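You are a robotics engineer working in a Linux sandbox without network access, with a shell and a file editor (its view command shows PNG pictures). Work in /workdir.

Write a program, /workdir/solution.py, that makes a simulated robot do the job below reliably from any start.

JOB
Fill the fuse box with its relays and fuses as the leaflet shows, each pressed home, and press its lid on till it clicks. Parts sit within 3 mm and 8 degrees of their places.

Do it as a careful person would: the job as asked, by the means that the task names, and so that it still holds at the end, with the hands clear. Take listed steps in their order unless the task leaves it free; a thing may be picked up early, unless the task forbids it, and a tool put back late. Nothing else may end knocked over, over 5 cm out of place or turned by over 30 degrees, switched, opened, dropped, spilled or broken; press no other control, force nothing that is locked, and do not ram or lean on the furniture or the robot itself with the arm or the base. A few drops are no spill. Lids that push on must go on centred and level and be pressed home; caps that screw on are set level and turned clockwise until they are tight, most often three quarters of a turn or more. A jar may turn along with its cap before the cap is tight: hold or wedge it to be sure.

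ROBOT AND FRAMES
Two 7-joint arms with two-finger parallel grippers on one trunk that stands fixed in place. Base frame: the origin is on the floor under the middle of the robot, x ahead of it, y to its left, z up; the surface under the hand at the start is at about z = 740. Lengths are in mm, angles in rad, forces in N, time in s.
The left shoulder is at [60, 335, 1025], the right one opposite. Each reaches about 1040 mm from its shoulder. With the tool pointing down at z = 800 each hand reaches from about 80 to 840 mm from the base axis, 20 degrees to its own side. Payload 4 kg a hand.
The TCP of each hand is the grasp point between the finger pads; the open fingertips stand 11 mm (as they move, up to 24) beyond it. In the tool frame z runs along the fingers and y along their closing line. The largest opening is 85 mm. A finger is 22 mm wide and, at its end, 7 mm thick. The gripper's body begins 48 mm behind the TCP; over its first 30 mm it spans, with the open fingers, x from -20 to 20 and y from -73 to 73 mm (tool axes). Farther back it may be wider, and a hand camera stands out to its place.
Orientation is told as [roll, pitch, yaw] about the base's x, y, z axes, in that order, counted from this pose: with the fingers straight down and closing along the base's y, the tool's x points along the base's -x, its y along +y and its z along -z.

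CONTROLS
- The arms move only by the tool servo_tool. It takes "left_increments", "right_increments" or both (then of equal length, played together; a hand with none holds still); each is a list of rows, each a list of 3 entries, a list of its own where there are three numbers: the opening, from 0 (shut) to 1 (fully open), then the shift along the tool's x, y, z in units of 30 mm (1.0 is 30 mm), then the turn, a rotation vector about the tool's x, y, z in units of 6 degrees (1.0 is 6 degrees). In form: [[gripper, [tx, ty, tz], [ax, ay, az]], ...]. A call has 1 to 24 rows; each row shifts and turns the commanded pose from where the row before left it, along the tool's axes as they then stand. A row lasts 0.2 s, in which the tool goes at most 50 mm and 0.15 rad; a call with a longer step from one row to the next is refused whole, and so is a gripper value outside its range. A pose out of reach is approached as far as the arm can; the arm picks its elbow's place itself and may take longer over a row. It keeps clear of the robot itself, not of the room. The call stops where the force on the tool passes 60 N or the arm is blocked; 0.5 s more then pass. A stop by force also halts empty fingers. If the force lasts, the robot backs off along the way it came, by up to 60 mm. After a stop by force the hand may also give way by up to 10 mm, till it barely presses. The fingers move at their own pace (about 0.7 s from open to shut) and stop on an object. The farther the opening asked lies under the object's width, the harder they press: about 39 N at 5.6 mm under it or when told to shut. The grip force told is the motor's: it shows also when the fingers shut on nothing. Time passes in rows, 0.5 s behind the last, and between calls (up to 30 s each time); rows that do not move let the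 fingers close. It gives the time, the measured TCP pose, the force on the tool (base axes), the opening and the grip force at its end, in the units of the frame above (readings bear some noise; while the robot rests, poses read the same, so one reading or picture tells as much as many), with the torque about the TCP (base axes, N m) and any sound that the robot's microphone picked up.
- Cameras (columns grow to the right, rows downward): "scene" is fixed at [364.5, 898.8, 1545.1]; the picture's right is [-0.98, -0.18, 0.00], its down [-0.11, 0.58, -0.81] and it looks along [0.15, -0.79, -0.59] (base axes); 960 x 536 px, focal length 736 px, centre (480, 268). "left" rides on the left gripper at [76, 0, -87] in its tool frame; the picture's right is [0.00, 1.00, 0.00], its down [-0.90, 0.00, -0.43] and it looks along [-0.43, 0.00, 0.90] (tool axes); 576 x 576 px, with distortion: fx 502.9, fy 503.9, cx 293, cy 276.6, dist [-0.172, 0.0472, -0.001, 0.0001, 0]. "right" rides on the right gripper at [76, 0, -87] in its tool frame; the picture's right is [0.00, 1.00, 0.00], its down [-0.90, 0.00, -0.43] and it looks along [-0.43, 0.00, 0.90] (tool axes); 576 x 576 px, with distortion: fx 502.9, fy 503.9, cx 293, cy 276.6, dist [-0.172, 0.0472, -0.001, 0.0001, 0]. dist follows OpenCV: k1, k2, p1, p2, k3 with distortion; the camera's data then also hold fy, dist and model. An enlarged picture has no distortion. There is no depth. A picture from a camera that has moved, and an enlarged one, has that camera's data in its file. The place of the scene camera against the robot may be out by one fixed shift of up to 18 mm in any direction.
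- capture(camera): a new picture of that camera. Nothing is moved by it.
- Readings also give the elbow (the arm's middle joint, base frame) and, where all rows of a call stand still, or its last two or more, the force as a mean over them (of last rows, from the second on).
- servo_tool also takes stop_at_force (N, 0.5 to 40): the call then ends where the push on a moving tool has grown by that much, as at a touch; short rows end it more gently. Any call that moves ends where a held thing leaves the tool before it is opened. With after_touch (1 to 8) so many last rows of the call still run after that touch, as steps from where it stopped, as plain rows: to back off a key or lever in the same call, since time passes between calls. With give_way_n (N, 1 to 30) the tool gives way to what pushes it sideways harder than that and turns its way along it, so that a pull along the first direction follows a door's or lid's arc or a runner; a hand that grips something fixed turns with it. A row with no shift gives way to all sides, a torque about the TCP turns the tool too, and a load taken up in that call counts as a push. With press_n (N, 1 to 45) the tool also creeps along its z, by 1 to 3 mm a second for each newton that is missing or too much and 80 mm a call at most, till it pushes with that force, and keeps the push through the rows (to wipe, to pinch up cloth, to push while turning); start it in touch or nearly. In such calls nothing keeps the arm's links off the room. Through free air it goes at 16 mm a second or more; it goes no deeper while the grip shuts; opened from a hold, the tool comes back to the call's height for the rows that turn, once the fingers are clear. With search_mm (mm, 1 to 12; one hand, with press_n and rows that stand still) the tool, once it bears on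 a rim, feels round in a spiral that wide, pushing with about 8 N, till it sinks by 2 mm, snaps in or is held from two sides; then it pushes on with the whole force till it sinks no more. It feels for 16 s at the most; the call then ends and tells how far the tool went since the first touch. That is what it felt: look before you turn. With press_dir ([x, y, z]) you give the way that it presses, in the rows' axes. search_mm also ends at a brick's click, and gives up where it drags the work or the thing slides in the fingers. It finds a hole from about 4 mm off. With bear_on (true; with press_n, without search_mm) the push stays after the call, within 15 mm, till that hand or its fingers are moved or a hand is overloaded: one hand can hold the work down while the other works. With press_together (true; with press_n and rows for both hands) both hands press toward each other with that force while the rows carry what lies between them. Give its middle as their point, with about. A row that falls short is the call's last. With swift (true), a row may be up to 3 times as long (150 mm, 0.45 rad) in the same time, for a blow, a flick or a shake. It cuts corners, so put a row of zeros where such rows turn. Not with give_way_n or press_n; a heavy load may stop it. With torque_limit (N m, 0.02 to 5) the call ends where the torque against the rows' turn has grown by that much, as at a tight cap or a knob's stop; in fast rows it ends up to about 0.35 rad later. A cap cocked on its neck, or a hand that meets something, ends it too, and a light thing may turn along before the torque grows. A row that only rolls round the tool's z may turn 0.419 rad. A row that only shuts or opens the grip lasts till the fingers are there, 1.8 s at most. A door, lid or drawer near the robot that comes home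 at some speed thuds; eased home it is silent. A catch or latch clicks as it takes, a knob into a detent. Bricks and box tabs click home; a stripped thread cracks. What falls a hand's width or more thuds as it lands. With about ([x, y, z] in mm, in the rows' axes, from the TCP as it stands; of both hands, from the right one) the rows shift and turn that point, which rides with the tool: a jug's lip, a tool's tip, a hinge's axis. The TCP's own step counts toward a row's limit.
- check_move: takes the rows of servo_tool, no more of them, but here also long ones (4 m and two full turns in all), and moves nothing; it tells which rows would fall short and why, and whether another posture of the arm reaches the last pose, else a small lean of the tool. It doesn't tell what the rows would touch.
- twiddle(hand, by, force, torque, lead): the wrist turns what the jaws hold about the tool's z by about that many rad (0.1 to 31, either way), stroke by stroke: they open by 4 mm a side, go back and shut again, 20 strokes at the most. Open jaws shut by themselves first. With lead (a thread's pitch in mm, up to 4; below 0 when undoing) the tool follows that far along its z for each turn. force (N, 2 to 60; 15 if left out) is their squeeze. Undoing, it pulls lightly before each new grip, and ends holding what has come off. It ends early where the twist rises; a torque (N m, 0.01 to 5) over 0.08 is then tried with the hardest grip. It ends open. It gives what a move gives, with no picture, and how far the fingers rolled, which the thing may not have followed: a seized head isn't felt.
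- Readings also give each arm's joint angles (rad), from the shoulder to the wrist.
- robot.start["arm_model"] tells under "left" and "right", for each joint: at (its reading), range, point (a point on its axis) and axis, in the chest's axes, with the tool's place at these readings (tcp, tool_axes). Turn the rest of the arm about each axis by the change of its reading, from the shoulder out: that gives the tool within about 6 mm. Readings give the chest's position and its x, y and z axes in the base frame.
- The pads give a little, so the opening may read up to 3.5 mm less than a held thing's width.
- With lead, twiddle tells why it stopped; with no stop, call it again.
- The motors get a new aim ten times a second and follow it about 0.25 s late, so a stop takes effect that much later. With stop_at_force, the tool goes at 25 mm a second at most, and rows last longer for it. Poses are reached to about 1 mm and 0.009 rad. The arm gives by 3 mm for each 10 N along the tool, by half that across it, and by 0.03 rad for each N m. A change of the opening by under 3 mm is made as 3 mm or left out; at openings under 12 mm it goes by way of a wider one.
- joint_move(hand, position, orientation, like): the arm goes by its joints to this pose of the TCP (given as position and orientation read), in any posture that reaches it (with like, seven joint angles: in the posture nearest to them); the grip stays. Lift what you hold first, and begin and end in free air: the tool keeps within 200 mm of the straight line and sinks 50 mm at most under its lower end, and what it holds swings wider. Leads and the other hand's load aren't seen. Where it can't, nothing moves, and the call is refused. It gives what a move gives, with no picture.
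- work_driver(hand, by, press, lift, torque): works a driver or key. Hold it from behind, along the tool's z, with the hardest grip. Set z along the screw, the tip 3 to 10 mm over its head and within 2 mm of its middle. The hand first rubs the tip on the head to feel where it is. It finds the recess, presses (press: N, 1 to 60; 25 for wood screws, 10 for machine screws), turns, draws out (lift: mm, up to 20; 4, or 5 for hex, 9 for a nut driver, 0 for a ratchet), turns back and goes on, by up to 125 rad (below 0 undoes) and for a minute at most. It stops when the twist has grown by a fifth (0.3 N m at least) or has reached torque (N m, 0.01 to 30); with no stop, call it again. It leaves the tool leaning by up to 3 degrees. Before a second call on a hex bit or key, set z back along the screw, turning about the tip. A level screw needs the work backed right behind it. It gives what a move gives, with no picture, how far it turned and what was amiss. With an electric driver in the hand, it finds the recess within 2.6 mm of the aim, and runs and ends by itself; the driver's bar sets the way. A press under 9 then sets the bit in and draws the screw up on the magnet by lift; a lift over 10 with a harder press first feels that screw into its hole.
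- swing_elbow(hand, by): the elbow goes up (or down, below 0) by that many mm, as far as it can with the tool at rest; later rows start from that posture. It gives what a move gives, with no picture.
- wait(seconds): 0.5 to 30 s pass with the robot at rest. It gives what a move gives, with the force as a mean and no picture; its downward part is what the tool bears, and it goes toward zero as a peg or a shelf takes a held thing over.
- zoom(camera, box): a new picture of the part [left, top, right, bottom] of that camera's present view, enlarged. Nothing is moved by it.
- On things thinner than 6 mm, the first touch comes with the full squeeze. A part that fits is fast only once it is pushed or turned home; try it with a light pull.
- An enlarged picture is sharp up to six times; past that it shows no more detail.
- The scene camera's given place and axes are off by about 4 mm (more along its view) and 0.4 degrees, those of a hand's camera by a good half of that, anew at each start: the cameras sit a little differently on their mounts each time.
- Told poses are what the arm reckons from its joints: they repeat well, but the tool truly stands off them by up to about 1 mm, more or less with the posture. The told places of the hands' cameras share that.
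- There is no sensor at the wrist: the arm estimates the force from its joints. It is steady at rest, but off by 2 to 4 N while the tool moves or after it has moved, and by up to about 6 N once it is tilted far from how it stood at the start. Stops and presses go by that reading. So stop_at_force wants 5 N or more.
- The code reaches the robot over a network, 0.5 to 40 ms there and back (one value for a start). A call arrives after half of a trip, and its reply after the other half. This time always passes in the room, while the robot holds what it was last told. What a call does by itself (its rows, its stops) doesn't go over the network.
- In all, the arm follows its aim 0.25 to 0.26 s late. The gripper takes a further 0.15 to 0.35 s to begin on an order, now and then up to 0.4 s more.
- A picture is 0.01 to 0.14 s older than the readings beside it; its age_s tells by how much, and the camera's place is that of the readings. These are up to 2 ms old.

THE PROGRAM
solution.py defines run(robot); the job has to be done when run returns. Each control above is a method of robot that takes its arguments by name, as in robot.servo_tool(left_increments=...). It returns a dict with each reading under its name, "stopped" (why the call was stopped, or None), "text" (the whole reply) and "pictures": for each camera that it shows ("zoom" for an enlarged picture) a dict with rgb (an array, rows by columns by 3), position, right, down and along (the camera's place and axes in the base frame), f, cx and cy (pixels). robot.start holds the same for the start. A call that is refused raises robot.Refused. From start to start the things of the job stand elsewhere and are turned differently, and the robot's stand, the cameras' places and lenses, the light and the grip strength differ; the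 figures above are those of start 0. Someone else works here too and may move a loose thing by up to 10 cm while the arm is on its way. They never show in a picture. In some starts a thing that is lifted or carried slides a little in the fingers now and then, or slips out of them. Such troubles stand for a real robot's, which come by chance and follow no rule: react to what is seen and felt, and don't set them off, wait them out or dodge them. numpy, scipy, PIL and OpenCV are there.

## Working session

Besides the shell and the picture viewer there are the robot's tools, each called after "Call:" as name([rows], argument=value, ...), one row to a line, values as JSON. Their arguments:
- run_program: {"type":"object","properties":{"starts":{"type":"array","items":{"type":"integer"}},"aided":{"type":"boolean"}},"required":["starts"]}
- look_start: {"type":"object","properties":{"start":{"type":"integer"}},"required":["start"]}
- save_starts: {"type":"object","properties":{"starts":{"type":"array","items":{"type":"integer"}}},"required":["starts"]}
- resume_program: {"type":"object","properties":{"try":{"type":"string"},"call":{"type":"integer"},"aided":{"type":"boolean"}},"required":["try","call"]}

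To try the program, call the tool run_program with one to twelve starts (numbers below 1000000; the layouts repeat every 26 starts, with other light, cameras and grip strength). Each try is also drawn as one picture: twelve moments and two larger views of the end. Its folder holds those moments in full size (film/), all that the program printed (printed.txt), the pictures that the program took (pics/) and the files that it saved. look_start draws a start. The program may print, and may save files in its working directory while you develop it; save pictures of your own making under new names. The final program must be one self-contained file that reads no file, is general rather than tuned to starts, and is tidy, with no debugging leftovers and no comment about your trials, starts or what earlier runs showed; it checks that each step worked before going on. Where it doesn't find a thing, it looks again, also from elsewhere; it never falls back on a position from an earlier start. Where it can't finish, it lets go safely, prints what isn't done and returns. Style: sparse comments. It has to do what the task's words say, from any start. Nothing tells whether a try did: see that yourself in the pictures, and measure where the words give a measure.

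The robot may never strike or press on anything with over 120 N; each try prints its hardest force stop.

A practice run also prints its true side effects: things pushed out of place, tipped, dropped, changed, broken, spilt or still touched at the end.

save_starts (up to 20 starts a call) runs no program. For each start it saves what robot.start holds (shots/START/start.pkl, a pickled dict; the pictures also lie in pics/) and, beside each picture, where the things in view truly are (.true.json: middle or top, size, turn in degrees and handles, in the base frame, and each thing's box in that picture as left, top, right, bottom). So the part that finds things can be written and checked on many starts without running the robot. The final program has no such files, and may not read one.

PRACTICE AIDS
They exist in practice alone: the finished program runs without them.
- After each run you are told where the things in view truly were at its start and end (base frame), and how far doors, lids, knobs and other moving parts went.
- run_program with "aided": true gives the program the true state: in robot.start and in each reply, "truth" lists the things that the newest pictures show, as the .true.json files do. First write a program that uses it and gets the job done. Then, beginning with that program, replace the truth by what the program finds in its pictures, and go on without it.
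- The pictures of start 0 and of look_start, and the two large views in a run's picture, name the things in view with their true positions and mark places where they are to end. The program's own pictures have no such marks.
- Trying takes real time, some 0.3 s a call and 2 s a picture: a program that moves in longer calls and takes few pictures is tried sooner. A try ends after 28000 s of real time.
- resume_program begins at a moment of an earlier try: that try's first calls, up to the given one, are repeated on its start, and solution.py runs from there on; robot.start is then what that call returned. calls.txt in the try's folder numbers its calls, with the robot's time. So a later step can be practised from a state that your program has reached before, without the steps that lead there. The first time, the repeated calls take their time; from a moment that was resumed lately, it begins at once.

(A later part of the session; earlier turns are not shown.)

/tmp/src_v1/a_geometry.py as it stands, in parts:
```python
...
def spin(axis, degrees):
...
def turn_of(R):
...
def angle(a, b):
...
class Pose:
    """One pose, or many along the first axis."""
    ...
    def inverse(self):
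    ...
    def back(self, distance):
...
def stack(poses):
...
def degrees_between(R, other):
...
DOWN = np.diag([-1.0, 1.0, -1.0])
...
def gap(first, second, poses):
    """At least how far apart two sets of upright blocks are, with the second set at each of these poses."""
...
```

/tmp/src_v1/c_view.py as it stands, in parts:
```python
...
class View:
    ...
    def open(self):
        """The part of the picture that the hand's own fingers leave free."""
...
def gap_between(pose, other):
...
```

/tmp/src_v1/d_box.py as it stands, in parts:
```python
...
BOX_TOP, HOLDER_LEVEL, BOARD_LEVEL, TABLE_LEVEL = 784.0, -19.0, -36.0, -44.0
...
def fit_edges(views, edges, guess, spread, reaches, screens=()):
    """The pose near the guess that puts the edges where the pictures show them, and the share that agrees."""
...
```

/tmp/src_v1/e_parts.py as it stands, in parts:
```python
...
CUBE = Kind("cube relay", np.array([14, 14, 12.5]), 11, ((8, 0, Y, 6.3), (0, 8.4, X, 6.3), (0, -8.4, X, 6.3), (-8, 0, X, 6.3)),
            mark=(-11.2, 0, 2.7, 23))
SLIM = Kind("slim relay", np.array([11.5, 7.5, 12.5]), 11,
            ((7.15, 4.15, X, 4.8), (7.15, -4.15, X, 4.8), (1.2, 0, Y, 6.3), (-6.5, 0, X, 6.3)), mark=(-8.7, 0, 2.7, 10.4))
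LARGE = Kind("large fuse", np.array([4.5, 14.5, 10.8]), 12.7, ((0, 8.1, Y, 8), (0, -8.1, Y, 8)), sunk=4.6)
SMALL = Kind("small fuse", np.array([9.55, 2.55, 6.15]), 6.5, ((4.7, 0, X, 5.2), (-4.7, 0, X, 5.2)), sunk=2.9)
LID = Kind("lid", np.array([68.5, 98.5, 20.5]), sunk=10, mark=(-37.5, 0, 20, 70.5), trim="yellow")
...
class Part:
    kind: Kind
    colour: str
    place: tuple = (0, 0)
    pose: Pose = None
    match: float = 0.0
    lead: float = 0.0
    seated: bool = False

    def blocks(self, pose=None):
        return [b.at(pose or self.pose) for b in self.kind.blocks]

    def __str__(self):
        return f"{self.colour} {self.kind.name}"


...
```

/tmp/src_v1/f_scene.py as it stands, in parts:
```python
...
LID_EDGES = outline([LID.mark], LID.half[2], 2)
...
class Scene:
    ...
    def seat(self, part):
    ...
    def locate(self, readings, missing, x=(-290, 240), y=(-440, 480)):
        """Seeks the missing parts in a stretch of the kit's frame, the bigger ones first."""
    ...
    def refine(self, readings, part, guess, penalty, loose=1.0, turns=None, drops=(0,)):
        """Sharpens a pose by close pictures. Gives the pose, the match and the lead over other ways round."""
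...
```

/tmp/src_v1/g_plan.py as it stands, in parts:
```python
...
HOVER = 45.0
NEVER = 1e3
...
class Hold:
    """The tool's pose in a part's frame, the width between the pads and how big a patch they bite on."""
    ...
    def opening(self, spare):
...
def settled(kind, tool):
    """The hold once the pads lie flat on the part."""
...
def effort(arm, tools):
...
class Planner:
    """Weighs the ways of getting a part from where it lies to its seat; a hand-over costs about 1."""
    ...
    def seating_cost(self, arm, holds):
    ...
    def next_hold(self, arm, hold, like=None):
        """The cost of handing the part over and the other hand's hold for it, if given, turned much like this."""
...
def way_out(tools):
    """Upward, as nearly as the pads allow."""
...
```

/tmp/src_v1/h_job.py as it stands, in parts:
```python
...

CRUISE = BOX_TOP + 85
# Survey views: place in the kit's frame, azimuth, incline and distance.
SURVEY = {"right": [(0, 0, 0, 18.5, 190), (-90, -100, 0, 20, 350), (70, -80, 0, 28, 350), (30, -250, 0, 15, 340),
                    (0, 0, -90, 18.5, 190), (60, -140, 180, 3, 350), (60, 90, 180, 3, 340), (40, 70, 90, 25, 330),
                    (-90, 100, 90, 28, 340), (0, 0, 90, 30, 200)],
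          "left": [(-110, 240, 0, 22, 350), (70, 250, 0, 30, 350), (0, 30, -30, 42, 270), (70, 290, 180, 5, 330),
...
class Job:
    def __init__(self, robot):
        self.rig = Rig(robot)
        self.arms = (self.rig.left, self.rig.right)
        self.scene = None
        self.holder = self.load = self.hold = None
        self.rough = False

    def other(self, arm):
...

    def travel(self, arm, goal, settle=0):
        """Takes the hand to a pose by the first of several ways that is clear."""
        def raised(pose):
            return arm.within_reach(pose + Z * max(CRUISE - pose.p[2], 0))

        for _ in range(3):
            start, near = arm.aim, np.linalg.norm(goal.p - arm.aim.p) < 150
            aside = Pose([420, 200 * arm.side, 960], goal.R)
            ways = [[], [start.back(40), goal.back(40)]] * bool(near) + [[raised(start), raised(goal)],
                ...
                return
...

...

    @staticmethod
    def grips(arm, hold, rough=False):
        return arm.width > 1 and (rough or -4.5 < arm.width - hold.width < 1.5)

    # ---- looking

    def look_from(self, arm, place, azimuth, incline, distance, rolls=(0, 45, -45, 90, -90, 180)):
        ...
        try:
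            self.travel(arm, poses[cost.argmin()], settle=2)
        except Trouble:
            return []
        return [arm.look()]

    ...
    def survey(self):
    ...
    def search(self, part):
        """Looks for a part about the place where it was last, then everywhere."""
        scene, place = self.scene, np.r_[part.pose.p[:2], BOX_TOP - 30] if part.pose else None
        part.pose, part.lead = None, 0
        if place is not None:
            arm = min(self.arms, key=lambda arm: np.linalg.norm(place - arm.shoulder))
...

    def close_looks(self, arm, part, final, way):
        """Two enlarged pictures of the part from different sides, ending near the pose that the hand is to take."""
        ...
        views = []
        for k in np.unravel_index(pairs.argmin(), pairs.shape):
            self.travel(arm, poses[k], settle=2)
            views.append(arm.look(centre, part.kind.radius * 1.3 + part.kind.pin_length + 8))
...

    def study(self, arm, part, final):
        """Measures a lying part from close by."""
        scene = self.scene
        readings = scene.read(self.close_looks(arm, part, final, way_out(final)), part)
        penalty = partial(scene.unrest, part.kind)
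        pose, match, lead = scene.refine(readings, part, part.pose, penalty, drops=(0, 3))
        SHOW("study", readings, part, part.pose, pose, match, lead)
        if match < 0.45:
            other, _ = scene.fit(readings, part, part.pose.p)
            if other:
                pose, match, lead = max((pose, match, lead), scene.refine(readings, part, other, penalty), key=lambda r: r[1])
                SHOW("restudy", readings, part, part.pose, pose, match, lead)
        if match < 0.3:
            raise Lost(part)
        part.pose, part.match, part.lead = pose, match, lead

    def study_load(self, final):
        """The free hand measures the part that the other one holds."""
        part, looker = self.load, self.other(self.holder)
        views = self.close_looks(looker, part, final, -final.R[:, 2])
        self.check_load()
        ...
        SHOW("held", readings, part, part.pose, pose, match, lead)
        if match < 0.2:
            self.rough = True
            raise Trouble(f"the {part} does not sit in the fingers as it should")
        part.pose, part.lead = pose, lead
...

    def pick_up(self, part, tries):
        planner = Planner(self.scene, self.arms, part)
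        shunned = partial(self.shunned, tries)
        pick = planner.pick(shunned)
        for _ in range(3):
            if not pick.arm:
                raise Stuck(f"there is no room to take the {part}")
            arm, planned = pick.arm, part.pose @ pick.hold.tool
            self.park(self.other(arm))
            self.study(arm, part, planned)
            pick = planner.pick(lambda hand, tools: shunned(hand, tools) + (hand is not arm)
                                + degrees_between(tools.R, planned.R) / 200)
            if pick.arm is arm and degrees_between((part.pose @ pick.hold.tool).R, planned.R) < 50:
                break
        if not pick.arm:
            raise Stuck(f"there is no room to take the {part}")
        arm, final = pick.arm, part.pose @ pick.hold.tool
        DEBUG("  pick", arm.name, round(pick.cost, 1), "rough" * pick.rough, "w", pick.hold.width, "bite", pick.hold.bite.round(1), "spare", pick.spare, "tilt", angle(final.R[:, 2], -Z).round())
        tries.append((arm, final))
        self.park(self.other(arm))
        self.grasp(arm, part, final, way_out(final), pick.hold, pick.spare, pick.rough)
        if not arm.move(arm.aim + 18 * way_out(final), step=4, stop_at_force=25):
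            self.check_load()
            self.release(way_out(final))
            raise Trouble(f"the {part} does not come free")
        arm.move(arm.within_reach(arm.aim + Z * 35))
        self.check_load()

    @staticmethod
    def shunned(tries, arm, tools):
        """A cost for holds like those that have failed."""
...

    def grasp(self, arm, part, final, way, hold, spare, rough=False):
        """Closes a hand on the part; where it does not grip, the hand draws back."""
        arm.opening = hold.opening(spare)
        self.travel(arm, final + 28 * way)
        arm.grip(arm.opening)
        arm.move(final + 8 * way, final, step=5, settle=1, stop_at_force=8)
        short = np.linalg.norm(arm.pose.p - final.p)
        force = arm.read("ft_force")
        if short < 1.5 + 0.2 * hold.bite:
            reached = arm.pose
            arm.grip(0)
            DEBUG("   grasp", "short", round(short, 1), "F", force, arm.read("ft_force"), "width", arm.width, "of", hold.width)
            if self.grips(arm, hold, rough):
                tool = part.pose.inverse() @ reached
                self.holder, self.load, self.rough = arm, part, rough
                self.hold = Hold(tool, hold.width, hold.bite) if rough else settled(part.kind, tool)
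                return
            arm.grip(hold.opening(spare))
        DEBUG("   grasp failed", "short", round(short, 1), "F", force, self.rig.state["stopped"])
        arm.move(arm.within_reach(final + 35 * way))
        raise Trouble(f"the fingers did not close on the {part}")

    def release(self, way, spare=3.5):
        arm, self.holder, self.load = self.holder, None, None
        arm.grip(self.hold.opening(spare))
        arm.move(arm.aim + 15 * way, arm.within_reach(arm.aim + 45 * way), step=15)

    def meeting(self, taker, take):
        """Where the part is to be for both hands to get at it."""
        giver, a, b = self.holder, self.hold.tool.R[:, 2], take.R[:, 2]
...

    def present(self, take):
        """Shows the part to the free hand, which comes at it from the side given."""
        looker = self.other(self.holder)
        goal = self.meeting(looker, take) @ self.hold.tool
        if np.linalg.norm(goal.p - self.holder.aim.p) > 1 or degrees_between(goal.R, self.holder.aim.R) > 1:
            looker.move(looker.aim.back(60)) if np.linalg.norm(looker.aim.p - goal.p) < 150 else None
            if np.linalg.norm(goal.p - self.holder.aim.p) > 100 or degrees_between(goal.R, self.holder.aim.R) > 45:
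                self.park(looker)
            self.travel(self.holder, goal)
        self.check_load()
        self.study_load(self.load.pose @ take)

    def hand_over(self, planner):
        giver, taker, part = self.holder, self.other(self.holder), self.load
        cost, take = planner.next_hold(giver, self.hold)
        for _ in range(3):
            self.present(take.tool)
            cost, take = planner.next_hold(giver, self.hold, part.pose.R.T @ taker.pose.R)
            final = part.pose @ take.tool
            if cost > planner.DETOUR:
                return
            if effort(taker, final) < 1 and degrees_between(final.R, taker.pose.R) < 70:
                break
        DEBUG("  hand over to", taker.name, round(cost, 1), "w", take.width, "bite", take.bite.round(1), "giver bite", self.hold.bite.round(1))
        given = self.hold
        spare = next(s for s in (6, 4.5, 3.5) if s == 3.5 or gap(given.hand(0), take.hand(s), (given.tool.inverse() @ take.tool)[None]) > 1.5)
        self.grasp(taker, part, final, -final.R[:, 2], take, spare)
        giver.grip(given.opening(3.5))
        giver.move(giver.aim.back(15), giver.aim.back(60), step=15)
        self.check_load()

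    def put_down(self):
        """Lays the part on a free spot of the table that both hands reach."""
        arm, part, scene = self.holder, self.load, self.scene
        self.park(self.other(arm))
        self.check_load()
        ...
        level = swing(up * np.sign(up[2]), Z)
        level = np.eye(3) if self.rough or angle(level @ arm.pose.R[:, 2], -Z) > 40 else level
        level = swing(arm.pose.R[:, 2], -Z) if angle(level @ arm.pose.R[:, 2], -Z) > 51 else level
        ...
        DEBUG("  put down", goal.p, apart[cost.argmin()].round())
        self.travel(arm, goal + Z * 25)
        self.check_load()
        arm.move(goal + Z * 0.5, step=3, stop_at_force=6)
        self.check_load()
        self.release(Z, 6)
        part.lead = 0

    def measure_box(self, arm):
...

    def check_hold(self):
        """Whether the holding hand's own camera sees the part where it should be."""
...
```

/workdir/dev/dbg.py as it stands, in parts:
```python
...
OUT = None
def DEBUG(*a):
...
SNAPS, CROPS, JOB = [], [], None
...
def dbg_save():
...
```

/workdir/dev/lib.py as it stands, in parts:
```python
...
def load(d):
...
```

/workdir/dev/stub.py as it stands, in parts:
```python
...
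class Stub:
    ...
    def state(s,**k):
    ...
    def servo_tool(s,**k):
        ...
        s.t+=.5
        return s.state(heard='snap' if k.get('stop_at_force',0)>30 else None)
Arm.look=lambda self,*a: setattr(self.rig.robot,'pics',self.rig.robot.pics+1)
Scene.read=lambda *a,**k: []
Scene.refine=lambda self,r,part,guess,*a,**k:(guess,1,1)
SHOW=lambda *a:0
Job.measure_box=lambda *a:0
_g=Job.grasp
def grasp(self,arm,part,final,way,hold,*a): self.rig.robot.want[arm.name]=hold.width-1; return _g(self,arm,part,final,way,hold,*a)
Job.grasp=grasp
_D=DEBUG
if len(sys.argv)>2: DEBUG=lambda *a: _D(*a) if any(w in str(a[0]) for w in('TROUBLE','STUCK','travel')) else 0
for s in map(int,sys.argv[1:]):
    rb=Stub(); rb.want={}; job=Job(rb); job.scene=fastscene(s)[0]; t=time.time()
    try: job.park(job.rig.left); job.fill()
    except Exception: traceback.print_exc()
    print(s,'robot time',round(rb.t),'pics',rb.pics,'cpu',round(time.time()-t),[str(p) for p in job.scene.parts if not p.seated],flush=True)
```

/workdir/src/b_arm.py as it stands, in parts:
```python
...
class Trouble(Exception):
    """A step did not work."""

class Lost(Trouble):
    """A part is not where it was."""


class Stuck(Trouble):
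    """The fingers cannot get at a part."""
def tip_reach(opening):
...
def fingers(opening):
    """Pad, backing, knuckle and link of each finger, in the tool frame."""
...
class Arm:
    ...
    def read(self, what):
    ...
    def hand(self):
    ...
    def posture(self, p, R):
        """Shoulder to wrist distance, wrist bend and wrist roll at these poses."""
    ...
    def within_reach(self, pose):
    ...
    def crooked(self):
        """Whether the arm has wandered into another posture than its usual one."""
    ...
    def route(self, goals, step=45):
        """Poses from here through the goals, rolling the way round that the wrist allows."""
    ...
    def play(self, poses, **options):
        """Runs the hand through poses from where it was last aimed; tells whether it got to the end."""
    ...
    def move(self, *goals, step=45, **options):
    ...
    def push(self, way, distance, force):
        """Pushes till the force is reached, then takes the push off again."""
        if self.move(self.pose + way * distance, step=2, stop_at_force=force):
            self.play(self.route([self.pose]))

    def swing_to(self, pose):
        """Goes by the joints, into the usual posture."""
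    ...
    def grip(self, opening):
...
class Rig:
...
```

```bash
cd /workdir; python - <<'E'
p='src/b_arm.py'; s=open(p).read()
s=s.replace("self.play(self.route([self.pose]))","self.play([self.pose])")
open(p,'w').write(s)

p='src/h_job.py'; s=open(p).read()
def swap(a,b,new):
    global s
    i=s.index(a); j=s.index(b,i) if b else len(s)
    s=s[:i]+new+s[j:]

s=s.replace('''        self.holder = self.load = self.hold = None
        self.rough = False
''','''        self.holder = self.load = self.hold = None
        self.doubt = SURE
''')
s=s.replace('''CRUISE = BOX_TOP + 85
''','''CRUISE = BOX_TOP + 85
TIME_LIMIT = 5000
# How well it is known how the part sits in the fingers.
SURE, UNSURE, ROUGH = range(3)
''')
swap("    def travel(self","    # ---- looking",'''    def travel(self, arm, goal):
        """Takes the hand to a pose by the first of several ways that is clear."""
        def raised(pose):
            return arm.within_reach(pose + Z * max(CRUISE - pose.p[2], 0))

        def flaw(way):
            poses = stack([start] + arm.route(way + [goal], 12))
            room, strain = self.room(arm, poses), arm.strain(poses.p, poses.R)
            return max(min(room[0], room[-1], 14) - 1 - room.min(), 0) + 3 * max(strain.max() - max(strain[0], 1), 0)

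        for attempt in range(3):
            if attempt == 2 or arm.crooked():
                self.change_posture(arm, goal)
            start, aside = arm.pose, [420, 200 * arm.side, 960]
            ways = [[], [start.back(40), goal.back(40)]] if np.linalg.norm(goal.p - start.p) < 150 else []
            ways += [[raised(start), raised(goal)]] + [[raised(start.back(60)), Pose(aside, R), raised(goal.back(60))]
                                                       for R in (goal.R, self.parking(arm).R)]
            arrived = arm.move(*ways[np.argmin([flaw(way) for way in ways])], goal)
            blocked = self.rig.state["stopped"]
            if not arrived: DEBUG("   travel stopped", arm.name, blocked, goal.p, arm.pose.p, np.array(arm.posture(goal.p, goal.R)), arm.read("joint angles"))
            self.check_load()
            if arrived or not blocked and np.linalg.norm(gap_between(arm.pose, goal) / np.repeat([6, 0.04], 3)) < 1:
                return
            if blocked:
                arm.move(arm.within_reach(arm.pose.back(25) + Z * 25))
        raise Trouble(f"the {arm.name} hand does not get there")

    def change_posture(self, arm, goal):
        def high(pose):
            return arm.within_reach(Pose([np.clip(pose.p[0], 400, 520), pose.p[1], 970], pose.R))

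        DEBUG("   change posture", arm.name, arm.read("joint angles"), np.array(arm.posture(arm.pose.p, arm.pose.R)))
        arm.move(arm.pose.back(40) + Z * 20, high(arm.pose))
        arm.swing_to(high(goal))
        DEBUG("     now", arm.read("joint angles"), np.array(arm.posture(arm.pose.p, arm.pose.R)))
        self.check_load()

    @staticmethod
    def parking(arm):
        return Pose([380, 400 * arm.side, 930], spin(Z, -90 * arm.side) @ DOWN)

    def park(self, arm):
        if np.linalg.norm(arm.pose.p - self.parking(arm).p) > 20:
            self.travel(arm, self.parking(arm))

    def check_load(self):
        """Follows the held part, and tells when it has shifted in the fingers or gone from them."""
        if not self.holder:
            return
        arm, part = self.holder, self.load
        part.pose = arm.pose @ self.hold.tool.inverse()
        if arm.width < 1:
            self.holder = self.load = None
            part.lost = True
            raise Trouble(f"the {part} has slipped out of the fingers")
        if self.doubt < ROUGH and not self.grips(arm, self.hold):
            self.doubt = ROUGH
            raise Trouble(f"the {part} has turned in the fingers")

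    @staticmethod
    def grips(arm, hold):
        return -3.6 < arm.width - hold.width < 1.5

''')
s=s.replace('''        try:
            self.travel(arm, poses[cost.argmin()], settle=2)
''','''        arm.opening = 85
        try:
            self.travel(arm, poses[cost.argmin()])
''')
s=s.replace("self.travel(arm, poses[k], settle=2)","self.travel(arm, poses[k])")
s=s.replace("        part.pose, part.lead = None, 0\n        if place","        part.pose, part.lead, part.lost = None, 0, False\n        if place")
swap("    def study(self","    def study_load",'''    def study(self, arm, part, final):
        """Measures a lying part from close by."""
        scene, guess, enough = self.scene, part.pose, np.clip(part.match - 0.05, 0.33, 0.52)
        readings = scene.read(self.close_looks(arm, part, final, way_out(final)), part)
        penalty = partial(scene.unrest, part.kind)
        pose, match, lead = scene.refine(readings, part, guess, penalty, drops=(0, 3))
        SHOW("study", readings, part, guess, pose, match, lead)
        if match < 0.55 and part is not scene.lid:
            x, y, _ = scene.kit.inverse()(guess.p)
            part.pose, part.lead = None, 0
            scene.locate(readings, [part], (x - 30, x + 30), (y - 30, y + 30))
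            if part.pose:
                pose, match, lead = max((pose, match, lead), scene.refine(readings, part, part.pose, penalty), key=lambda r: r[1])
                SHOW("restudy", readings, part, guess, pose, match, lead)
        if match < enough:
            part.pose, part.lost = guess, True
            raise Trouble(f"the {part} is no longer where it was")
        part.pose, part.match, part.lead = pose, match, lead

''')
s=s.replace('''        if match < 0.2:
            self.rough = True
''','''        if match < 0.35:
            self.doubt = ROUGH
''')
swap("    def pick_up(self","    @staticmethod\n    def shunned",'''    def pick_up(self, part, tries):
        planner = Planner(self.scene, self.arms, part)
        shunned = partial(self.shunned, tries)
        pick = planner.pick(shunned)
        for _ in range(3):
            if not pick.arm:
                break
            arm, planned = pick.arm, part.pose @ pick.hold.tool
            self.park(self.other(arm))
            self.study(arm, part, planned)
            pick = planner.pick(lambda hand, tools: shunned(hand, tools) + (hand is not arm)
                                + degrees_between(tools.R, planned.R) / 200)
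            if pick.arm is arm and degrees_between((part.pose @ pick.hold.tool).R, planned.R) < 50:
                break
        if not pick.arm:
            raise Stuck(f"there is no room to take the {part}")
        arm, final = pick.arm, part.pose @ pick.hold.tool
        DEBUG("  pick", arm.name, round(pick.cost, 1), "rough" * pick.rough, "w", pick.hold.width, "bite", pick.hold.bite.round(1), "spare", pick.spare, "tilt", angle(final.R[:, 2], -Z).round())
        tries.append((arm, final))
        self.park(self.other(arm))
        self.grasp(arm, part, final, way_out(final), pick.hold, pick.spare, pick.rough)
        self.doubt = ROUGH if pick.rough else SURE
        if not arm.move(arm.pose + 18 * way_out(final), step=4, stop_at_force=25):
            self.check_load()
            self.release(way_out(final))
            raise Trouble(f"the {part} does not come free")
        arm.move(arm.within_reach(arm.pose + Z * 35))
        self.check_load()

''')
swap("    def grasp(self","    def meeting",'''    def grasp(self, arm, part, final, way, hold, spare, rough=False):
        """Closes a hand on the part; where it does not grip, the hand draws back."""
        arm.opening = hold.opening(spare)
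        self.travel(arm, final + 32 * way)
        arm.grip(arm.opening)
        depth = np.clip(np.max((part.pose(part.kind.skin) - final.p) @ way) + tip_reach(arm.opening) + 3, 8, 28)
        arm.move(final + depth * way, step=6)
        before = arm.pose.p - final.p - depth * way
        arm.move(final, step=4, stop_at_force=8)
        reached, force, stopped = arm.pose, arm.read("ft_force"), self.rig.state["stopped"]
        if np.linalg.norm(reached.p - final.p) < 1.5 + 0.2 * hold.bite:
            arm.grip(0)
            DEBUG("   grasp", "off", before @ final.R, (reached.p - final.p) @ final.R, (arm.pose.p - final.p) @ final.R, "F", force, arm.read("ft_force"), "width", arm.width, "of", hold.width, bool(stopped))
            if arm.width > 1 if rough else self.grips(arm, hold):
                tool = part.pose.inverse() @ reached
                self.holder, self.load = arm, part
                self.hold = Hold(tool, hold.width, hold.bite) if rough else settled(part.kind, tool)
                return
            arm.grip(hold.opening(spare))
        DEBUG("   grasp failed", "off", before @ final.R, (reached.p - final.p) @ final.R, "F", force, bool(stopped))
        arm.move(arm.within_reach(final + 35 * way), step=12)
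        raise Trouble(f"the fingers did not close on the {part}")

    def release(self, way, spare=3.5):
        arm, self.holder, self.load = self.holder, None, None
        arm.grip(max(arm.width + 2 * spare + 1, 12.5))
        arm.move(arm.pose + 15 * way, arm.within_reach(arm.pose + 45 * way), step=15)

''')
s=s.replace('''            self.rough = True
            raise Trouble("the hands cannot meet")''','''            self.doubt = ROUGH
            raise Trouble("the hands cannot meet")''')
swap("    def present(self","    def put_down",'''    def present(self, take):
        """Shows the part to the free hand, which comes at it from the side given."""
        holder, looker = self.holder, self.other(self.holder)
        goal = self.meeting(looker, take) @ self.hold.tool
        far, askew = np.linalg.norm(goal.p - holder.pose.p), degrees_between(goal.R, holder.pose.R)
        if far > 5 or askew > 3:
            if np.linalg.norm(looker.pose.p - goal.p) < 150:
                looker.move(looker.pose.back(60))
            if far > 100 or askew > 45:
                self.park(looker)
            self.travel(holder, goal)
        self.study_load(self.load.pose @ take)

    def hand_over(self, planner):
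        giver, taker, part = self.holder, self.other(self.holder), self.load
        cost, take = planner.next_hold(giver, self.hold)
        for _ in range(3):
            self.present(take.tool)
            cost, take = planner.next_hold(giver, self.hold, part.pose.R.T @ taker.pose.R)
            final = part.pose @ take.tool
            if cost > planner.DETOUR:
                return
            if effort(taker, final) < 1 and degrees_between(final.R, taker.pose.R) < 70:
                break
        DEBUG("  hand over to", taker.name, round(cost, 1), "w", take.width, "bite", take.bite.round(1), "giver bite", self.hold.bite.round(1))
        given = self.hold
        spare = next(s for s in (6, 4.5, 3.5) if s == 3.5 or gap(given.hand(0), take.hand(s), (given.tool.inverse() @ take.tool)[None]) > 1.5)
        doubt, self.doubt = self.doubt, self.doubt + 1
        self.grasp(taker, part, final, -final.R[:, 2], take, spare)
        self.doubt = SURE
        giver.grip(given.opening(3.5))
        giver.move(giver.pose.back(15), giver.pose.back(60), step=15)
        self.check_load()

''')
s=s.replace("doubt, self.doubt = self.doubt, self.doubt + 1","self.doubt += 1")
s=s.replace("level = np.eye(3) if self.rough or","level = np.eye(3) if self.doubt == ROUGH or")
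s=s.replace('''        self.travel(arm, goal + Z * 25)
        self.check_load()
        arm.move(goal + Z * 0.5, step=3, stop_at_force=6)
        self.check_load()
        self.release(Z, 6)
        part.lead = 0
''','''        self.travel(arm, goal + Z * 25)
        arm.move(goal, step=3, stop_at_force=6)
        self.check_load()
        self.release(Z, 6)
        part.lead, part.match = 0, 1
''')
swap("    def check_hold(self",None,'''    def measure_lid(self, arm):
        """The hand's own camera finds the label of the lid that it holds."""
        lid = self.scene.lid
        pose, share = fit_edges([arm.look()], LID_EDGES, lid.pose, [3, 3, 0.7, 0.01, 0.01, 0.02], (6, 3, 1.5, 1))
        DEBUG("   lid in hand", (lid.pose.inverse() @ pose).p, turn_of(lid.pose.R.T @ pose.R) * 1e3, round(share, 2))
        if share > 0.2:
            lid.pose = pose
            self.hold = Hold(pose.inverse() @ arm.pose, self.hold.width, self.hold.bite)

    def insert(self):
        arm, part, scene = self.holder, self.load, self.scene
        kind = part.kind
        self.park(self.other(arm))
        self.travel(arm, scene.seat(part) @ self.hold.tool + Z * HOVER)
        self.measure_lid(arm) if kind is LID else self.measure_box(arm)
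        home, travel = scene.seat(part) @ self.hold.tool, kind.pin_length + kind.sunk
        arm.move(home + Z * (travel + 14), step=8)
        arm.move(home + Z * (travel + 4), step=4)
        self.rig.heard = False
        DEBUG("   over", (arm.pose.p - home.p)[:2], turn_of(arm.pose.R @ home.R.T) * 1e3, "tilt", angle(home.R[:, 2], -Z).round(), "bite", self.hold.bite.round(1))
        arm.move(home, step=1.5, stop_at_force=8)
        height = arm.pose.p[2] - home.p[2]
        DEBUG("   touch", round(height, 1), "of", travel, arm.read("ft_force"), (arm.pose.p - home.p)[:2], self.rig.heard)
        if height > travel - 3 and not self.rig.heard:
            arm.play([arm.aim] * 2, press_n=12, search_mm=4, press_dir=(home.R.T @ -Z).tolist())
            height = arm.pose.p[2] - home.p[2]
            DEBUG("   search", round(height, 1), arm.read("ft_force"), (arm.pose.p - home.p)[:2], self.rig.state["stopped"][27:70], self.rig.heard)
        self.check_load()
        if height < travel - 2 or self.rig.heard:
            arm.push(-Z, height + 20, 32)
            DEBUG("   push", round(arm.pose.p[2] - home.p[2], 1), (arm.pose.p - home.p)[:2], arm.read("ft_force"), self.rig.heard)
        if self.rig.heard:
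            self.release(Z, 2.5)
            part.pose, part.seated = scene.seat(part), True
            return
        arm.move(arm.within_reach(home + Z * HOVER), step=8)
        self.doubt, part.lead = self.doubt + 1, 0
        self.check_load()
        raise Trouble(f"the {part} did not go in")

    def advance(self, part, tries):
        """Takes the next step with a part."""
        if not self.holder:
            if part.lost or not part.pose:
                self.search(part)
            return self.pick_up(part, tries)
        self.check_load()
        if self.doubt >= ROUGH:
            return self.put_down()
        planner = Planner(self.scene, self.arms, part)
        onward, take = planner.next_hold(self.holder, self.hold)
        if self.doubt and onward < NEVER:
            self.present(take.tool)
            onward = planner.next_hold(self.holder, self.hold)[0]
        costs = [planner.DETOUR, planner.seating_cost(self.holder, self.hold[None])[0], onward]
        DEBUG("  costs", np.round(costs, 1), "doubt", self.doubt)
        (self.put_down, self.insert, partial(self.hand_over, planner))[np.argmin(costs)]()

    def let_go(self):
        """Leaves the hands empty."""
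        for _ in range(3):
            try:
                return self.holder and self.put_down()
            except Trouble:
                self.doubt = ROUGH

    def clear_way(self, part):
        """Takes the nearest loose part that can be taken away from beside this one."""
        loose = [other for other in self.scene.parts if other.pose and other is not part and not other.seated]
        for other in sorted(loose, key=lambda other: np.linalg.norm(other.pose.p - part.pose.p)):
            if np.linalg.norm(other.pose.p - part.pose.p) < 70 and Planner(self.scene, self.arms, other).pick().arm:
                DEBUG("  clearing", other)
                self.pick_up(other, [])
                return self.put_down()
        raise Stuck(f"there is no room to take the {part}")

    def install(self, part):
        tries, setbacks, hemmed_in = [], 0, False
        for _ in range(30):
            if part.seated or setbacks > 7 or self.rig.state["time"] > TIME_LIMIT:
                break
            try:
                if self.load not in (None, part):
                    self.put_down()
                elif hemmed_in:
                    hemmed_in = False
                    self.clear_way(part)
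                else:
                    self.advance(part, tries)
            except Trouble as trouble:
                DEBUG("  TROUBLE", trouble, self.rig.state["time"])
                setbacks, hemmed_in = setbacks + 1, isinstance(trouble, Stuck)
        self.let_go()

    def fill(self):
        """Goes through the leaflet's steps in their order, the easiest part of each step first."""
        for kind, _ in itertools.product((CUBE, SLIM, LARGE, SMALL), range(2)):
            todo = [part for part in self.scene.parts if part.kind is kind and not part.seated]
            while todo and not self.holder:
                costs = []
                for part in todo:
                    costs.append(Planner(self.scene, self.arms, part).pick().cost if part.pose else 50)
                    if costs[-1] < 4.5:
                        break
                part = todo.pop(np.argmin(costs))
                DEBUG(part, part.pose and part.pose.p, "t", self.rig.state["time"])
                self.install(part)

    def work(self):
        self.survey()
        self.fill()
        if all(part.seated for part in self.scene.parts):
            DEBUG("lid", "t", self.rig.state["time"])
            self.install(self.scene.lid)
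        for arm in self.arms:
            self.park(arm)


def run(robot):
    job = Job(robot)
    try:
        job.work()
    except Trouble as trouble:
        print(f"Stopped: {trouble}.")
    undone = [str(part) for part in job.scene.parts + [job.scene.lid] if not part.seated] if job.scene else ["everything"]
    if undone:
        print("Not done:", ", ".join(undone))
''')
open(p,'w').write(s)

p='src/e_parts.py'; s=open(p).read()
s=s.replace("    seated: bool = False\n","    lost: bool = False\n    seated: bool = False\n")
open(p,'w').write(s)
p='src/b_arm.py'; s=open(p).read()
s=s.replace('''class Lost(Trouble):
    """A part is not where it was."""


''','')
open(p,'w').write(s)
E
cat > dev/main.py <<'E'


import resource
_look, _init, _run, _call, ZOOMS, CALLS = Arm.look, Job.__init__, run, Rig.call, [0], []
CAP = 1700
class Over(BaseException): pass
def look(self, *a):
    v = _look(self, *a); v.meta = dict(n=ZOOMS[0], arm=self.name, f=v.f, centre=v.centre, tool=(v.tool.p, v.tool.R), width=self.width); ZOOMS[0] += 1
    return v
Arm.look = look
def call(self, control, **k):
    st = _call(self, control, **k)
    CALLS.append(dict(n=len(CALLS) + 1 + ZOOMS[0], control=control, k=k, st={a: b for a, b in st.items() if a not in ('pictures', 'text', 'truth')}, aim={a.name: (a.aim.p, a.aim.R) for a in (self.left, self.right)}))
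    if st.get('heard') and 'snap' not in str(st['heard']): DEBUG('    heard', st['heard'], st['time'])
    if st['time'] > CAP: raise Over
    return st
Rig.call = call
def init(self, robot):
    global JOB; _init(self, robot); JOB = self
Job.__init__ = init
def run(robot):
    global OUT; OUT = open('debug.txt', 'w')
    import traceback
    try: _run(robot)
    except Over: print('OVER TIME', [str(p) for p in JOB.scene.parts + [JOB.scene.lid] if not p.seated])
    except Exception: DEBUG(traceback.format_exc()); print('CRASH')
    DEBUG('END', JOB.rig.state['time'], 'cpu', time.process_time(), 'rss', resource.getrusage(resource.RUSAGE_SELF).ru_maxrss // 1000)
    dbg_save(); pickle.dump(CALLS, open('calls.pkl', 'wb'))
E
python - <<'E'
p='/workdir/dev/stub.py'; s=open(p).read()
s=s.replace("Job.measure_box=lambda *a:0","Job.measure_box=Job.measure_lid=lambda *a:0")
s=s.replace("return s.state(heard='snap' if k.get('stop_at_force',0)>30 else None)","return s.state(heard='snap' if k.get('stop_at_force',0)>30 else None)\n    def joint_move(s,hand,position,orientation,like):\n        s.P[hand]=Pose(position,Rotation.from_euler('xyz',orientation).as_matrix()@DOWN); s.q[hand]=like[6]; return s.state()")
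s=s.replace("try: job.park(job.rig.left); job.fill()","job.survey=lambda:job.park(job.rig.left)\n    try: job.work()")
s=s.replace("self.rig.robot.want[arm.name]=hold.width-1","self.rig.robot.want[arm.name]=hold.width-.1")
s=s.replace("for p in job.scene.parts if","for p in job.scene.parts+[job.scene.lid] if")
s=s.replace("('TROUBLE','STUCK','travel')","('TROUBLE','STUCK','travel','change')")
open(p,'w').write(s)
E
bash dev/mk.sh; python dev/stub.py 0 | tail -25 | cut -c1-200
```

```text
  costs [6. 1. 4.] doubt 0
   over [0. 0.] [ 0. -0. -0.] tilt 0.0 bite 4.7
   touch 0.0 of 9.4 [0, 0, 0] [ 0. -0.] False
   push -20.0 [ 0. -0.] [0, 0, 0] True
red small fuse [ 481.93 -134.08  742.96] t 1052.9
  pick left 7.6 rough w 20.0 bite 4.8 spare 5.5 tilt 0.0
   grasp off [-0.  0. -0.] [0. 0. 0.] [0. 0. 0.] F [0, 0, 0] [0, 0, 0] width 19.9 of 20.0 False
  put down [429.1   48.25 764.28] 75.0
  pick left 3.3  w 19.1 bite 3.1 spare 5.5 tilt 2.0
   grasp off [ 0. -0. -0.] [ 0. -0. -0.] [ 0. -0. -0.] F [0, 0, 0] [0, 0, 0] width 19.0 of 19.1 False
  costs [   6.  2019.4    2.3] doubt 0
  hand over to right 2.3 w 5.1 bite 4.7 giver bite 3.1
   grasp off [0. 0. 0.] [-0.  0.  0.] [-0.  0.  0.] F [0, 0, 0] [0, 0, 0] width 5.0 of 5.1 False
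  costs [6. 1. 4.] doubt 0
   over [0. 0.] [ 0. -0. -0.] tilt 0.0 bite 4.7
   touch 0.0 of 9.4 [0, 0, 0] [ 0. -0.] False
   push -20.0 [ 0. -0.] [0, 0, 0] True
lid t 1140.1
  pick right 0.1  w 16.0 bite 12.2 spare 5.5 tilt 0.0
   grasp off [ 0. -0.  0.] [-0. -0. -0.] [-0. -0. -0.] F [0, 0, 0] [0, 0, 0] width 15.9 of 16.0 False
  costs [   6.     0.1 1000. ] doubt 0
   over [0. 0.] [ 0.  0. -0.] tilt 0.0 bite 12.2
   touch -0.0 of 10.0 [0, 0, 0] [ 0. -0.] False
   push -20.0 [-0. -0.] [0, 0, 0] True
0 robot time 1184 pics 68 cpu 109 []
```

```bash
cd /workdir; (nohup bash -c 'for i in $(seq 1 200); do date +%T; free -m | sed -n 2p; ps -eo rss,pcpu,cmd --sort=-rss | head -4 | cut -c1-120; sleep 20; done' > /tmp/mon.txt 2>&1 &)
```

```text
(no output)
```

Call:
run_program(starts=[0,1,4,8,9,19])

```text
start 0: the simulator could not run this start; take another

start 1: the program ran to its end; ended at 1700 s after 737 calls; force stops 0; side effects: none; picture: runs/020_start1/film.png
truly, at the start (base frame, mm): black cube relay middle [796.0, 13.0, 754.0], turned 1.0 degrees; green cube relay middle [784.0, 221.0, 756.0], turned 11.0 degrees; black cube relay middle [796.0, 98.0, 754.0], turned -167.0 degrees; grey cube relay middle [780.0, 269.0, 758.0], turned 13.0 degrees; blue slim relay middle [758.0, -48.0, 756.0], turned 24.0 degrees; brown slim relay middle [655.0, 116.0, 772.0], turned -90.0 degrees; large orange fuse middle [538.0, 211.0, 750.0], turned 140.0 degrees; large red fuse middle [679.0, 291.0, 744.0], turned 48.0 degrees; large green fuse middle [654.0, 196.0, 765.0], turned -90.0 degrees; small red fuse middle [556.0, 163.0, 751.0], turned 26.0 degrees; small blue fuse middle [496.0, 185.0, 743.0], turned -130.0 degrees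; small yellow fuse middle [525.0, -10.0, 743.0], turned -166.0 degrees; small white fuse middle [513.0, 123.0, 743.0], turned 34.0 degrees; small red fuse middle [646.0, 40.0, 751.0], turned 79.0 degrees; small purple fuse middle [633.0, 280.0, 743.0], turned 163.0 degrees; small blue fuse middle [528.0, 146.0, 743.0], turned -161.0 degrees
truly, at the end (base frame, mm): black cube relay middle [692.0, -112.0, 791.0], turned -90.0 degrees; green cube relay middle [693.0, -68.0, 791.0], turned -91.0 degrees; black cube relay middle [693.0, -24.0, 791.0], turned -90.0 degrees; grey cube relay middle [692.0, -156.0, 791.0], turned -90.0 degrees; blue slim relay middle [650.0, -14.0, 791.0], turned -90.0 degrees; brown slim relay middle [649.0, -166.0, 791.0], turned -90.0 degrees; large orange fuse middle [650.0, -49.0, 784.0], turned -90.0 degrees; large red fuse middle [650.0, -90.0, 784.0], turned -90.0 degrees; large green fuse middle [649.0, -129.0, 784.0], turned 90.0 degrees; small red fuse middle [556.0, 163.0, 751.0], turned 26.0 degrees; small blue fuse middle [611.0, -40.0, 784.0], turned 90.0 degrees; small yellow fuse middle [525.0, -10.0, 743.0], turned -166.0 degrees; small white fuse middle [513.0, 123.0, 743.0], turned 34.0 degrees; small red fuse middle [646.0, 40.0, 751.0], turned 79.0 degrees; small purple fuse middle [633.0, 280.0, 743.0], turned 163.0 degrees; small blue fuse middle [528.0, 146.0, 743.0], turned -161.0 degrees
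OVER TIME ['red small fuse', 'yellow small fuse', 'white small fuse', 'red small fuse', 'purple small fuse', 'blue small fuse', 'black lid']

start 4: the simulator could not run this start; take another

start 8: the program ran to its end; ended at 771 s after 349 calls; force stops 0; side effects: fb slim1 is still touched; picture: runs/020_start8/film.png
truly, at the start (base frame, mm): black cube relay middle [683.0, 34.0, 762.0], turned -60.0 degrees; green cube relay middle [713.0, 228.0, 772.0], turned -90.0 degrees; black cube relay middle [793.0, 130.0, 754.0], turned -132.0 degrees; grey cube relay middle [775.0, 242.0, 760.0], turned 9.0 degrees; blue slim relay middle [809.0, 64.0, 748.0], turned 84.0 degrees; brown slim relay middle [801.0, -31.0, 748.0], turned 79.0 degrees; large orange fuse middle [529.0, 43.0, 747.0], turned -23.0 degrees; large red fuse middle [595.0, 283.0, 747.0], turned -132.0 degrees; large green fuse middle [539.0, 173.0, 750.0], turned -177.0 degrees; small red fuse middle [535.0, 203.0, 746.0], turned -45.0 degrees; small blue fuse middle [511.0, 275.0, 743.0], turned -48.0 degrees; small yellow fuse middle [551.0, 239.0, 751.0], turned 174.0 degrees; small white fuse middle [539.0, -44.0, 747.0], turned -180.0 degrees; small red fuse middle [503.0, -4.0, 743.0], turned -54.0 degrees; small purple fuse middle [565.0, 115.0, 751.0], turned 93.0 degrees; small blue fuse middle [654.0, 236.0, 759.0], turned -1.0 degrees
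truly, at the end (base frame, mm): black cube relay middle [693.0, -112.0, 791.0], turned -90.0 degrees; green cube relay middle [693.0, -68.0, 791.0], turned -90.0 degrees; black cube relay middle [692.0, -24.0, 791.0], turned -90.0 degrees; grey cube relay middle [693.0, -156.0, 791.0], turned -90.0 degrees; blue slim relay middle [640.0, -8.0, 802.0], turned -90.0 degrees; large orange fuse middle [529.0, 43.0, 747.0], turned -22.0 degrees; large red fuse middle [595.0, 284.0, 747.0], turned -132.0 degrees; large green fuse middle [538.0, 173.0, 750.0], turned -179.0 degrees; small red fuse middle [535.0, 203.0, 746.0], turned -45.0 degrees; small blue fuse middle [511.0, 275.0, 743.0], turned -48.0 degrees; small yellow fuse middle [551.0, 239.0, 751.0], turned 173.0 degrees; small white fuse middle [538.0, -44.0, 747.0], turned -180.0 degrees; small red fuse middle [503.0, -4.0, 743.0], turned -54.0 degrees; small purple fuse middle [565.0, 115.0, 751.0], turned 93.0 degrees; small blue fuse middle [655.0, 236.0, 759.0], turned 0.0 degrees; blue kit board middle [655.0, -90.0, 752.0], turned -90.0 degrees
CRASH

start 9: the program ran to its end; ended at 182 s after 81 calls; force stops 0; side effects: fb relay1 is still touched; picture: runs/020_start9/film.png
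truly, at the start (base frame, mm): black cube relay middle [740.0, 98.0, 754.0], turned 16.0 degrees; green cube relay middle [730.0, 214.0, 756.0], turned 16.0 degrees; black cube relay middle [737.0, -63.0, 754.0], turned 97.0 degrees; grey cube relay middle [660.0, 279.0, 756.0], turned 87.0 degrees; blue slim relay middle [741.0, -19.0, 748.0], turned 92.0 degrees; brown slim relay middle [700.0, 123.0, 756.0], turned -86.0 degrees; large orange fuse middle [525.0, 274.0, 750.0], turned -101.0 degrees; large red fuse middle [581.0, 281.0, 748.0], turned -45.0 degrees; large green fuse middle [394.0, 70.0, 744.0], turned 36.0 degrees; small red fuse middle [449.0, 45.0, 743.0], turned -145.0 degrees; small blue fuse middle [626.0, 282.0, 743.0], turned 61.0 degrees; small yellow fuse middle [467.0, 235.0, 743.0], turned -64.0 degrees; small white fuse middle [453.0, 267.0, 743.0], turned -39.0 degrees; small red fuse middle [504.0, 180.0, 751.0], turned -144.0 degrees; small purple fuse middle [510.0, 138.0, 751.0], turned 25.0 degrees; small blue fuse middle [466.0, 76.0, 743.0], turned -143.0 degrees
truly, at the end (base frame, mm): black cube relay middle [644.0, -22.0, 802.0], turned -90.0 degrees; green cube relay middle [730.0, 214.0, 756.0], turned 16.0 degrees; black cube relay middle [737.0, -63.0, 754.0], turned 97.0 degrees; grey cube relay middle [660.0, 279.0, 756.0], turned 87.0 degrees; blue slim relay middle [741.0, -19.0, 748.0], turned 92.0 degrees; brown slim relay middle [700.0, 123.0, 756.0], turned -54.0 degrees; large orange fuse middle [525.0, 274.0, 750.0], turned -101.0 degrees; large red fuse middle [581.0, 281.0, 748.0], turned -45.0 degrees; large green fuse middle [394.0, 70.0, 744.0], turned 36.0 degrees; small blue fuse middle [626.0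, 282.0, 743.0], turned 61.0 degrees; small yellow fuse middle [467.0, 235.0, 743.0], turned -64.0 degrees; small white fuse middle [453.0, 267.0, 743.0], turned -39.0 degrees; small red fuse middle [504.0, 180.0, 751.0], turned -142.0 degrees; small purple fuse middle [510.0, 138.0, 751.0], turned 24.0 degrees; fuse box lid middle [685.0, -345.0, 775.0], turned 99.0 degrees; blue kit board middle [605.0, -90.0, 752.0], turned -90.0 degrees
CRASH

start 19: the program ran to its end; ended at 1702 s after 689 calls; force stops 0; side effects: none; picture: runs/020_start19/film.png
truly, at the start (base frame, mm): black cube relay middle [735.0, 24.0, 758.0], turned -5.0 degrees; green cube relay middle [705.0, 180.0, 762.0], turned 4.0 degrees; black cube relay middle [649.0, -282.0, 762.0], turned 18.0 degrees; grey cube relay middle [663.0, 128.0, 772.0], turned -90.0 degrees; blue slim relay middle [707.0, 77.0, 756.0], turned -88.0 degrees; brown slim relay middle [742.0, -47.0, 748.0], turned -179.0 degrees; large orange fuse middle [394.0, 84.0, 744.0], turned 51.0 degrees; large red fuse middle [373.0, 201.0, 744.0], turned 178.0 degrees; large green fuse middle [481.0, 60.0, 748.0], turned -37.0 degrees; small red fuse middle [494.0, -13.0, 751.0], turned -174.0 degrees; small blue fuse middle [604.0, 107.0, 757.0], turned 0.0 degrees; small yellow fuse middle [481.0, -81.0, 749.0], turned -39.0 degrees; small white fuse middle [397.0, 233.0, 743.0], turned -109.0 degrees; small red fuse middle [547.0, 20.0, 765.0], turned -90.0 degrees; small purple fuse middle [539.0, 244.0, 743.0], turned -87.0 degrees; small blue fuse middle [491.0, 160.0, 748.0], turned -180.0 degrees
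truly, at the end (base frame, mm): black cube relay middle [642.0, -73.0, 791.0], turned -90.0 degrees; green cube relay middle [642.0, -117.0, 791.0], turned -89.0 degrees; black cube relay middle [642.0, -161.0, 791.0], turned -90.0 degrees; grey cube relay middle [643.0, -205.0, 791.0], turned -89.0 degrees; blue slim relay middle [599.0, -63.0, 791.0], turned -90.0 degrees; brown slim relay middle [600.0, -215.0, 791.0], turned -90.0 degrees; large orange fuse middle [599.0, -99.0, 784.0], turned 90.0 degrees; large red fuse middle [599.0, -139.0, 784.0], turned -90.0 degrees; large green fuse middle [599.0, -179.0, 784.0], turned 90.0 degrees; small red fuse middle [561.0, -64.0, 784.0], turned 90.0 degrees; small blue fuse middle [604.0, 106.0, 757.0], turned 1.0 degrees; small yellow fuse middle [561.0, -114.0, 784.0], turned -90.0 degrees; small white fuse middle [561.0, -139.0, 784.0], turned 90.0 degrees; small red fuse middle [561.0, -164.0, 784.0], turned 90.0 degrees; small purple fuse middle [561.0, -189.0, 784.0], turned -90.0 degrees; small blue fuse middle [489.0, 160.0, 747.0], turned -180.0 degrees
OVER TIME ['blue small fuse', 'blue small fuse', 'black lid']
```

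```bash
cd /workdir; sed -n 20,50p /tmp/mon.txt; for s in 8 9; do tail -22 runs/020_start$s/debug.txt | cut -c1-220; done; tail -1 runs/020_start1/debug.txt;  tail -1 runs/020_start19/debug.txt; ls runs/020_start0 runs/020_start4
```

```text
Mem:            3984         597        3307          13         303        3387
  RSS %CPU CMD
15:53:58
Mem:            3984         569        3324          13         314        3415
  RSS %CPU CMD
15:54:18
Mem:            3984         715        3162          13         331        3269
  RSS %CPU CMD
15:54:38
Mem:            3984         954        2906          13         348        3030
  RSS %CPU CMD
15:54:58
Mem:            3984        3376         482          13         351         608
  RSS %CPU CMD
15:55:32
Mem:            3984        3900          83          13          44          83
         ~~~~^^^^^^^
  File "solution.py", line 1837, in run
    job.work()
    ~~~~~~~~^^
  File "solution.py", line 1826, in work
    self.fill()
    ~~~~~~~~~^^
  File "solution.py", line 1822, in fill
    self.install(part)
    ~~~~~~~~~~~~^^^^^^
  File "solution.py", line 1804, in install
    self.advance(part, tries)
    ~~~~~~~~~~~~^^^^^^^^^^^^^
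  File "solution.py", line 1772, in advance
    (self.put_down, self.insert, partial(self.hand_over, planner))[np.argmin(costs)]()
    ~~~~~~~~~~~~~~~~~~~~~~~~~~~~~~~~~~~~~~~~~~~~~~~~~~~~~~~~~~~~~~~~~~~~~~~~~~~~~~~~^^
  File "solution.py", line 1742, in insert
    DEBUG("   search", round(height, 1), arm.read("ft_force"), (arm.pose.p - home.p)[:2], self.rig.state["stopped"][27:70], self.rig.heard)
                                                                                          ~~~~~~~~~~~~~~~~~~~~~~~~~^^^^^^^
TypeError: 'NoneType' object is not subscriptable

END 770.8 cpu 148.497751427 rss 1025
         ~~~~^^^^^^^
  File "solution.py", line 1837, in run
    job.work()
    ~~~~~~~~^^
  File "solution.py", line 1826, in work
    self.fill()
    ~~~~~~~~~^^
  File "solution.py", line 1822, in fill
    self.install(part)
    ~~~~~~~~~~~~^^^^^^
  File "solution.py", line 1804, in install
    self.advance(part, tries)
    ~~~~~~~~~~~~^^^^^^^^^^^^^
  File "solution.py", line 1772, in advance
    (self.put_down, self.insert, partial(self.hand_over, planner))[np.argmin(costs)]()
    ~~~~~~~~~~~~~~~~~~~~~~~~~~~~~~~~~~~~~~~~~~~~~~~~~~~~~~~~~~~~~~~~~~~~~~~~~~~~~~~~^^
  File "solution.py", line 1742, in insert
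    DEBUG("   search", round(height, 1), arm.read("ft_force"), (arm.pose.p - home.p)[:2], self.rig.state["stopped"][27:70], self.rig.heard)
                                                                                          ~~~~~~~~~~~~~~~~~~~~~~~~~^^^^^^^
TypeError: 'NoneType' object is not subscriptable

END 181.6 cpu 128.259812106 rss 1025
END 1700.4 cpu 179.855885783 rss 1065
END 1701.9 cpu 163.803074378 rss 925
runs/020_start0:
debug.txt
pics
printed.txt
solution.py

runs/020_start4:
debug.txt
pics
printed.txt
solution.py
```

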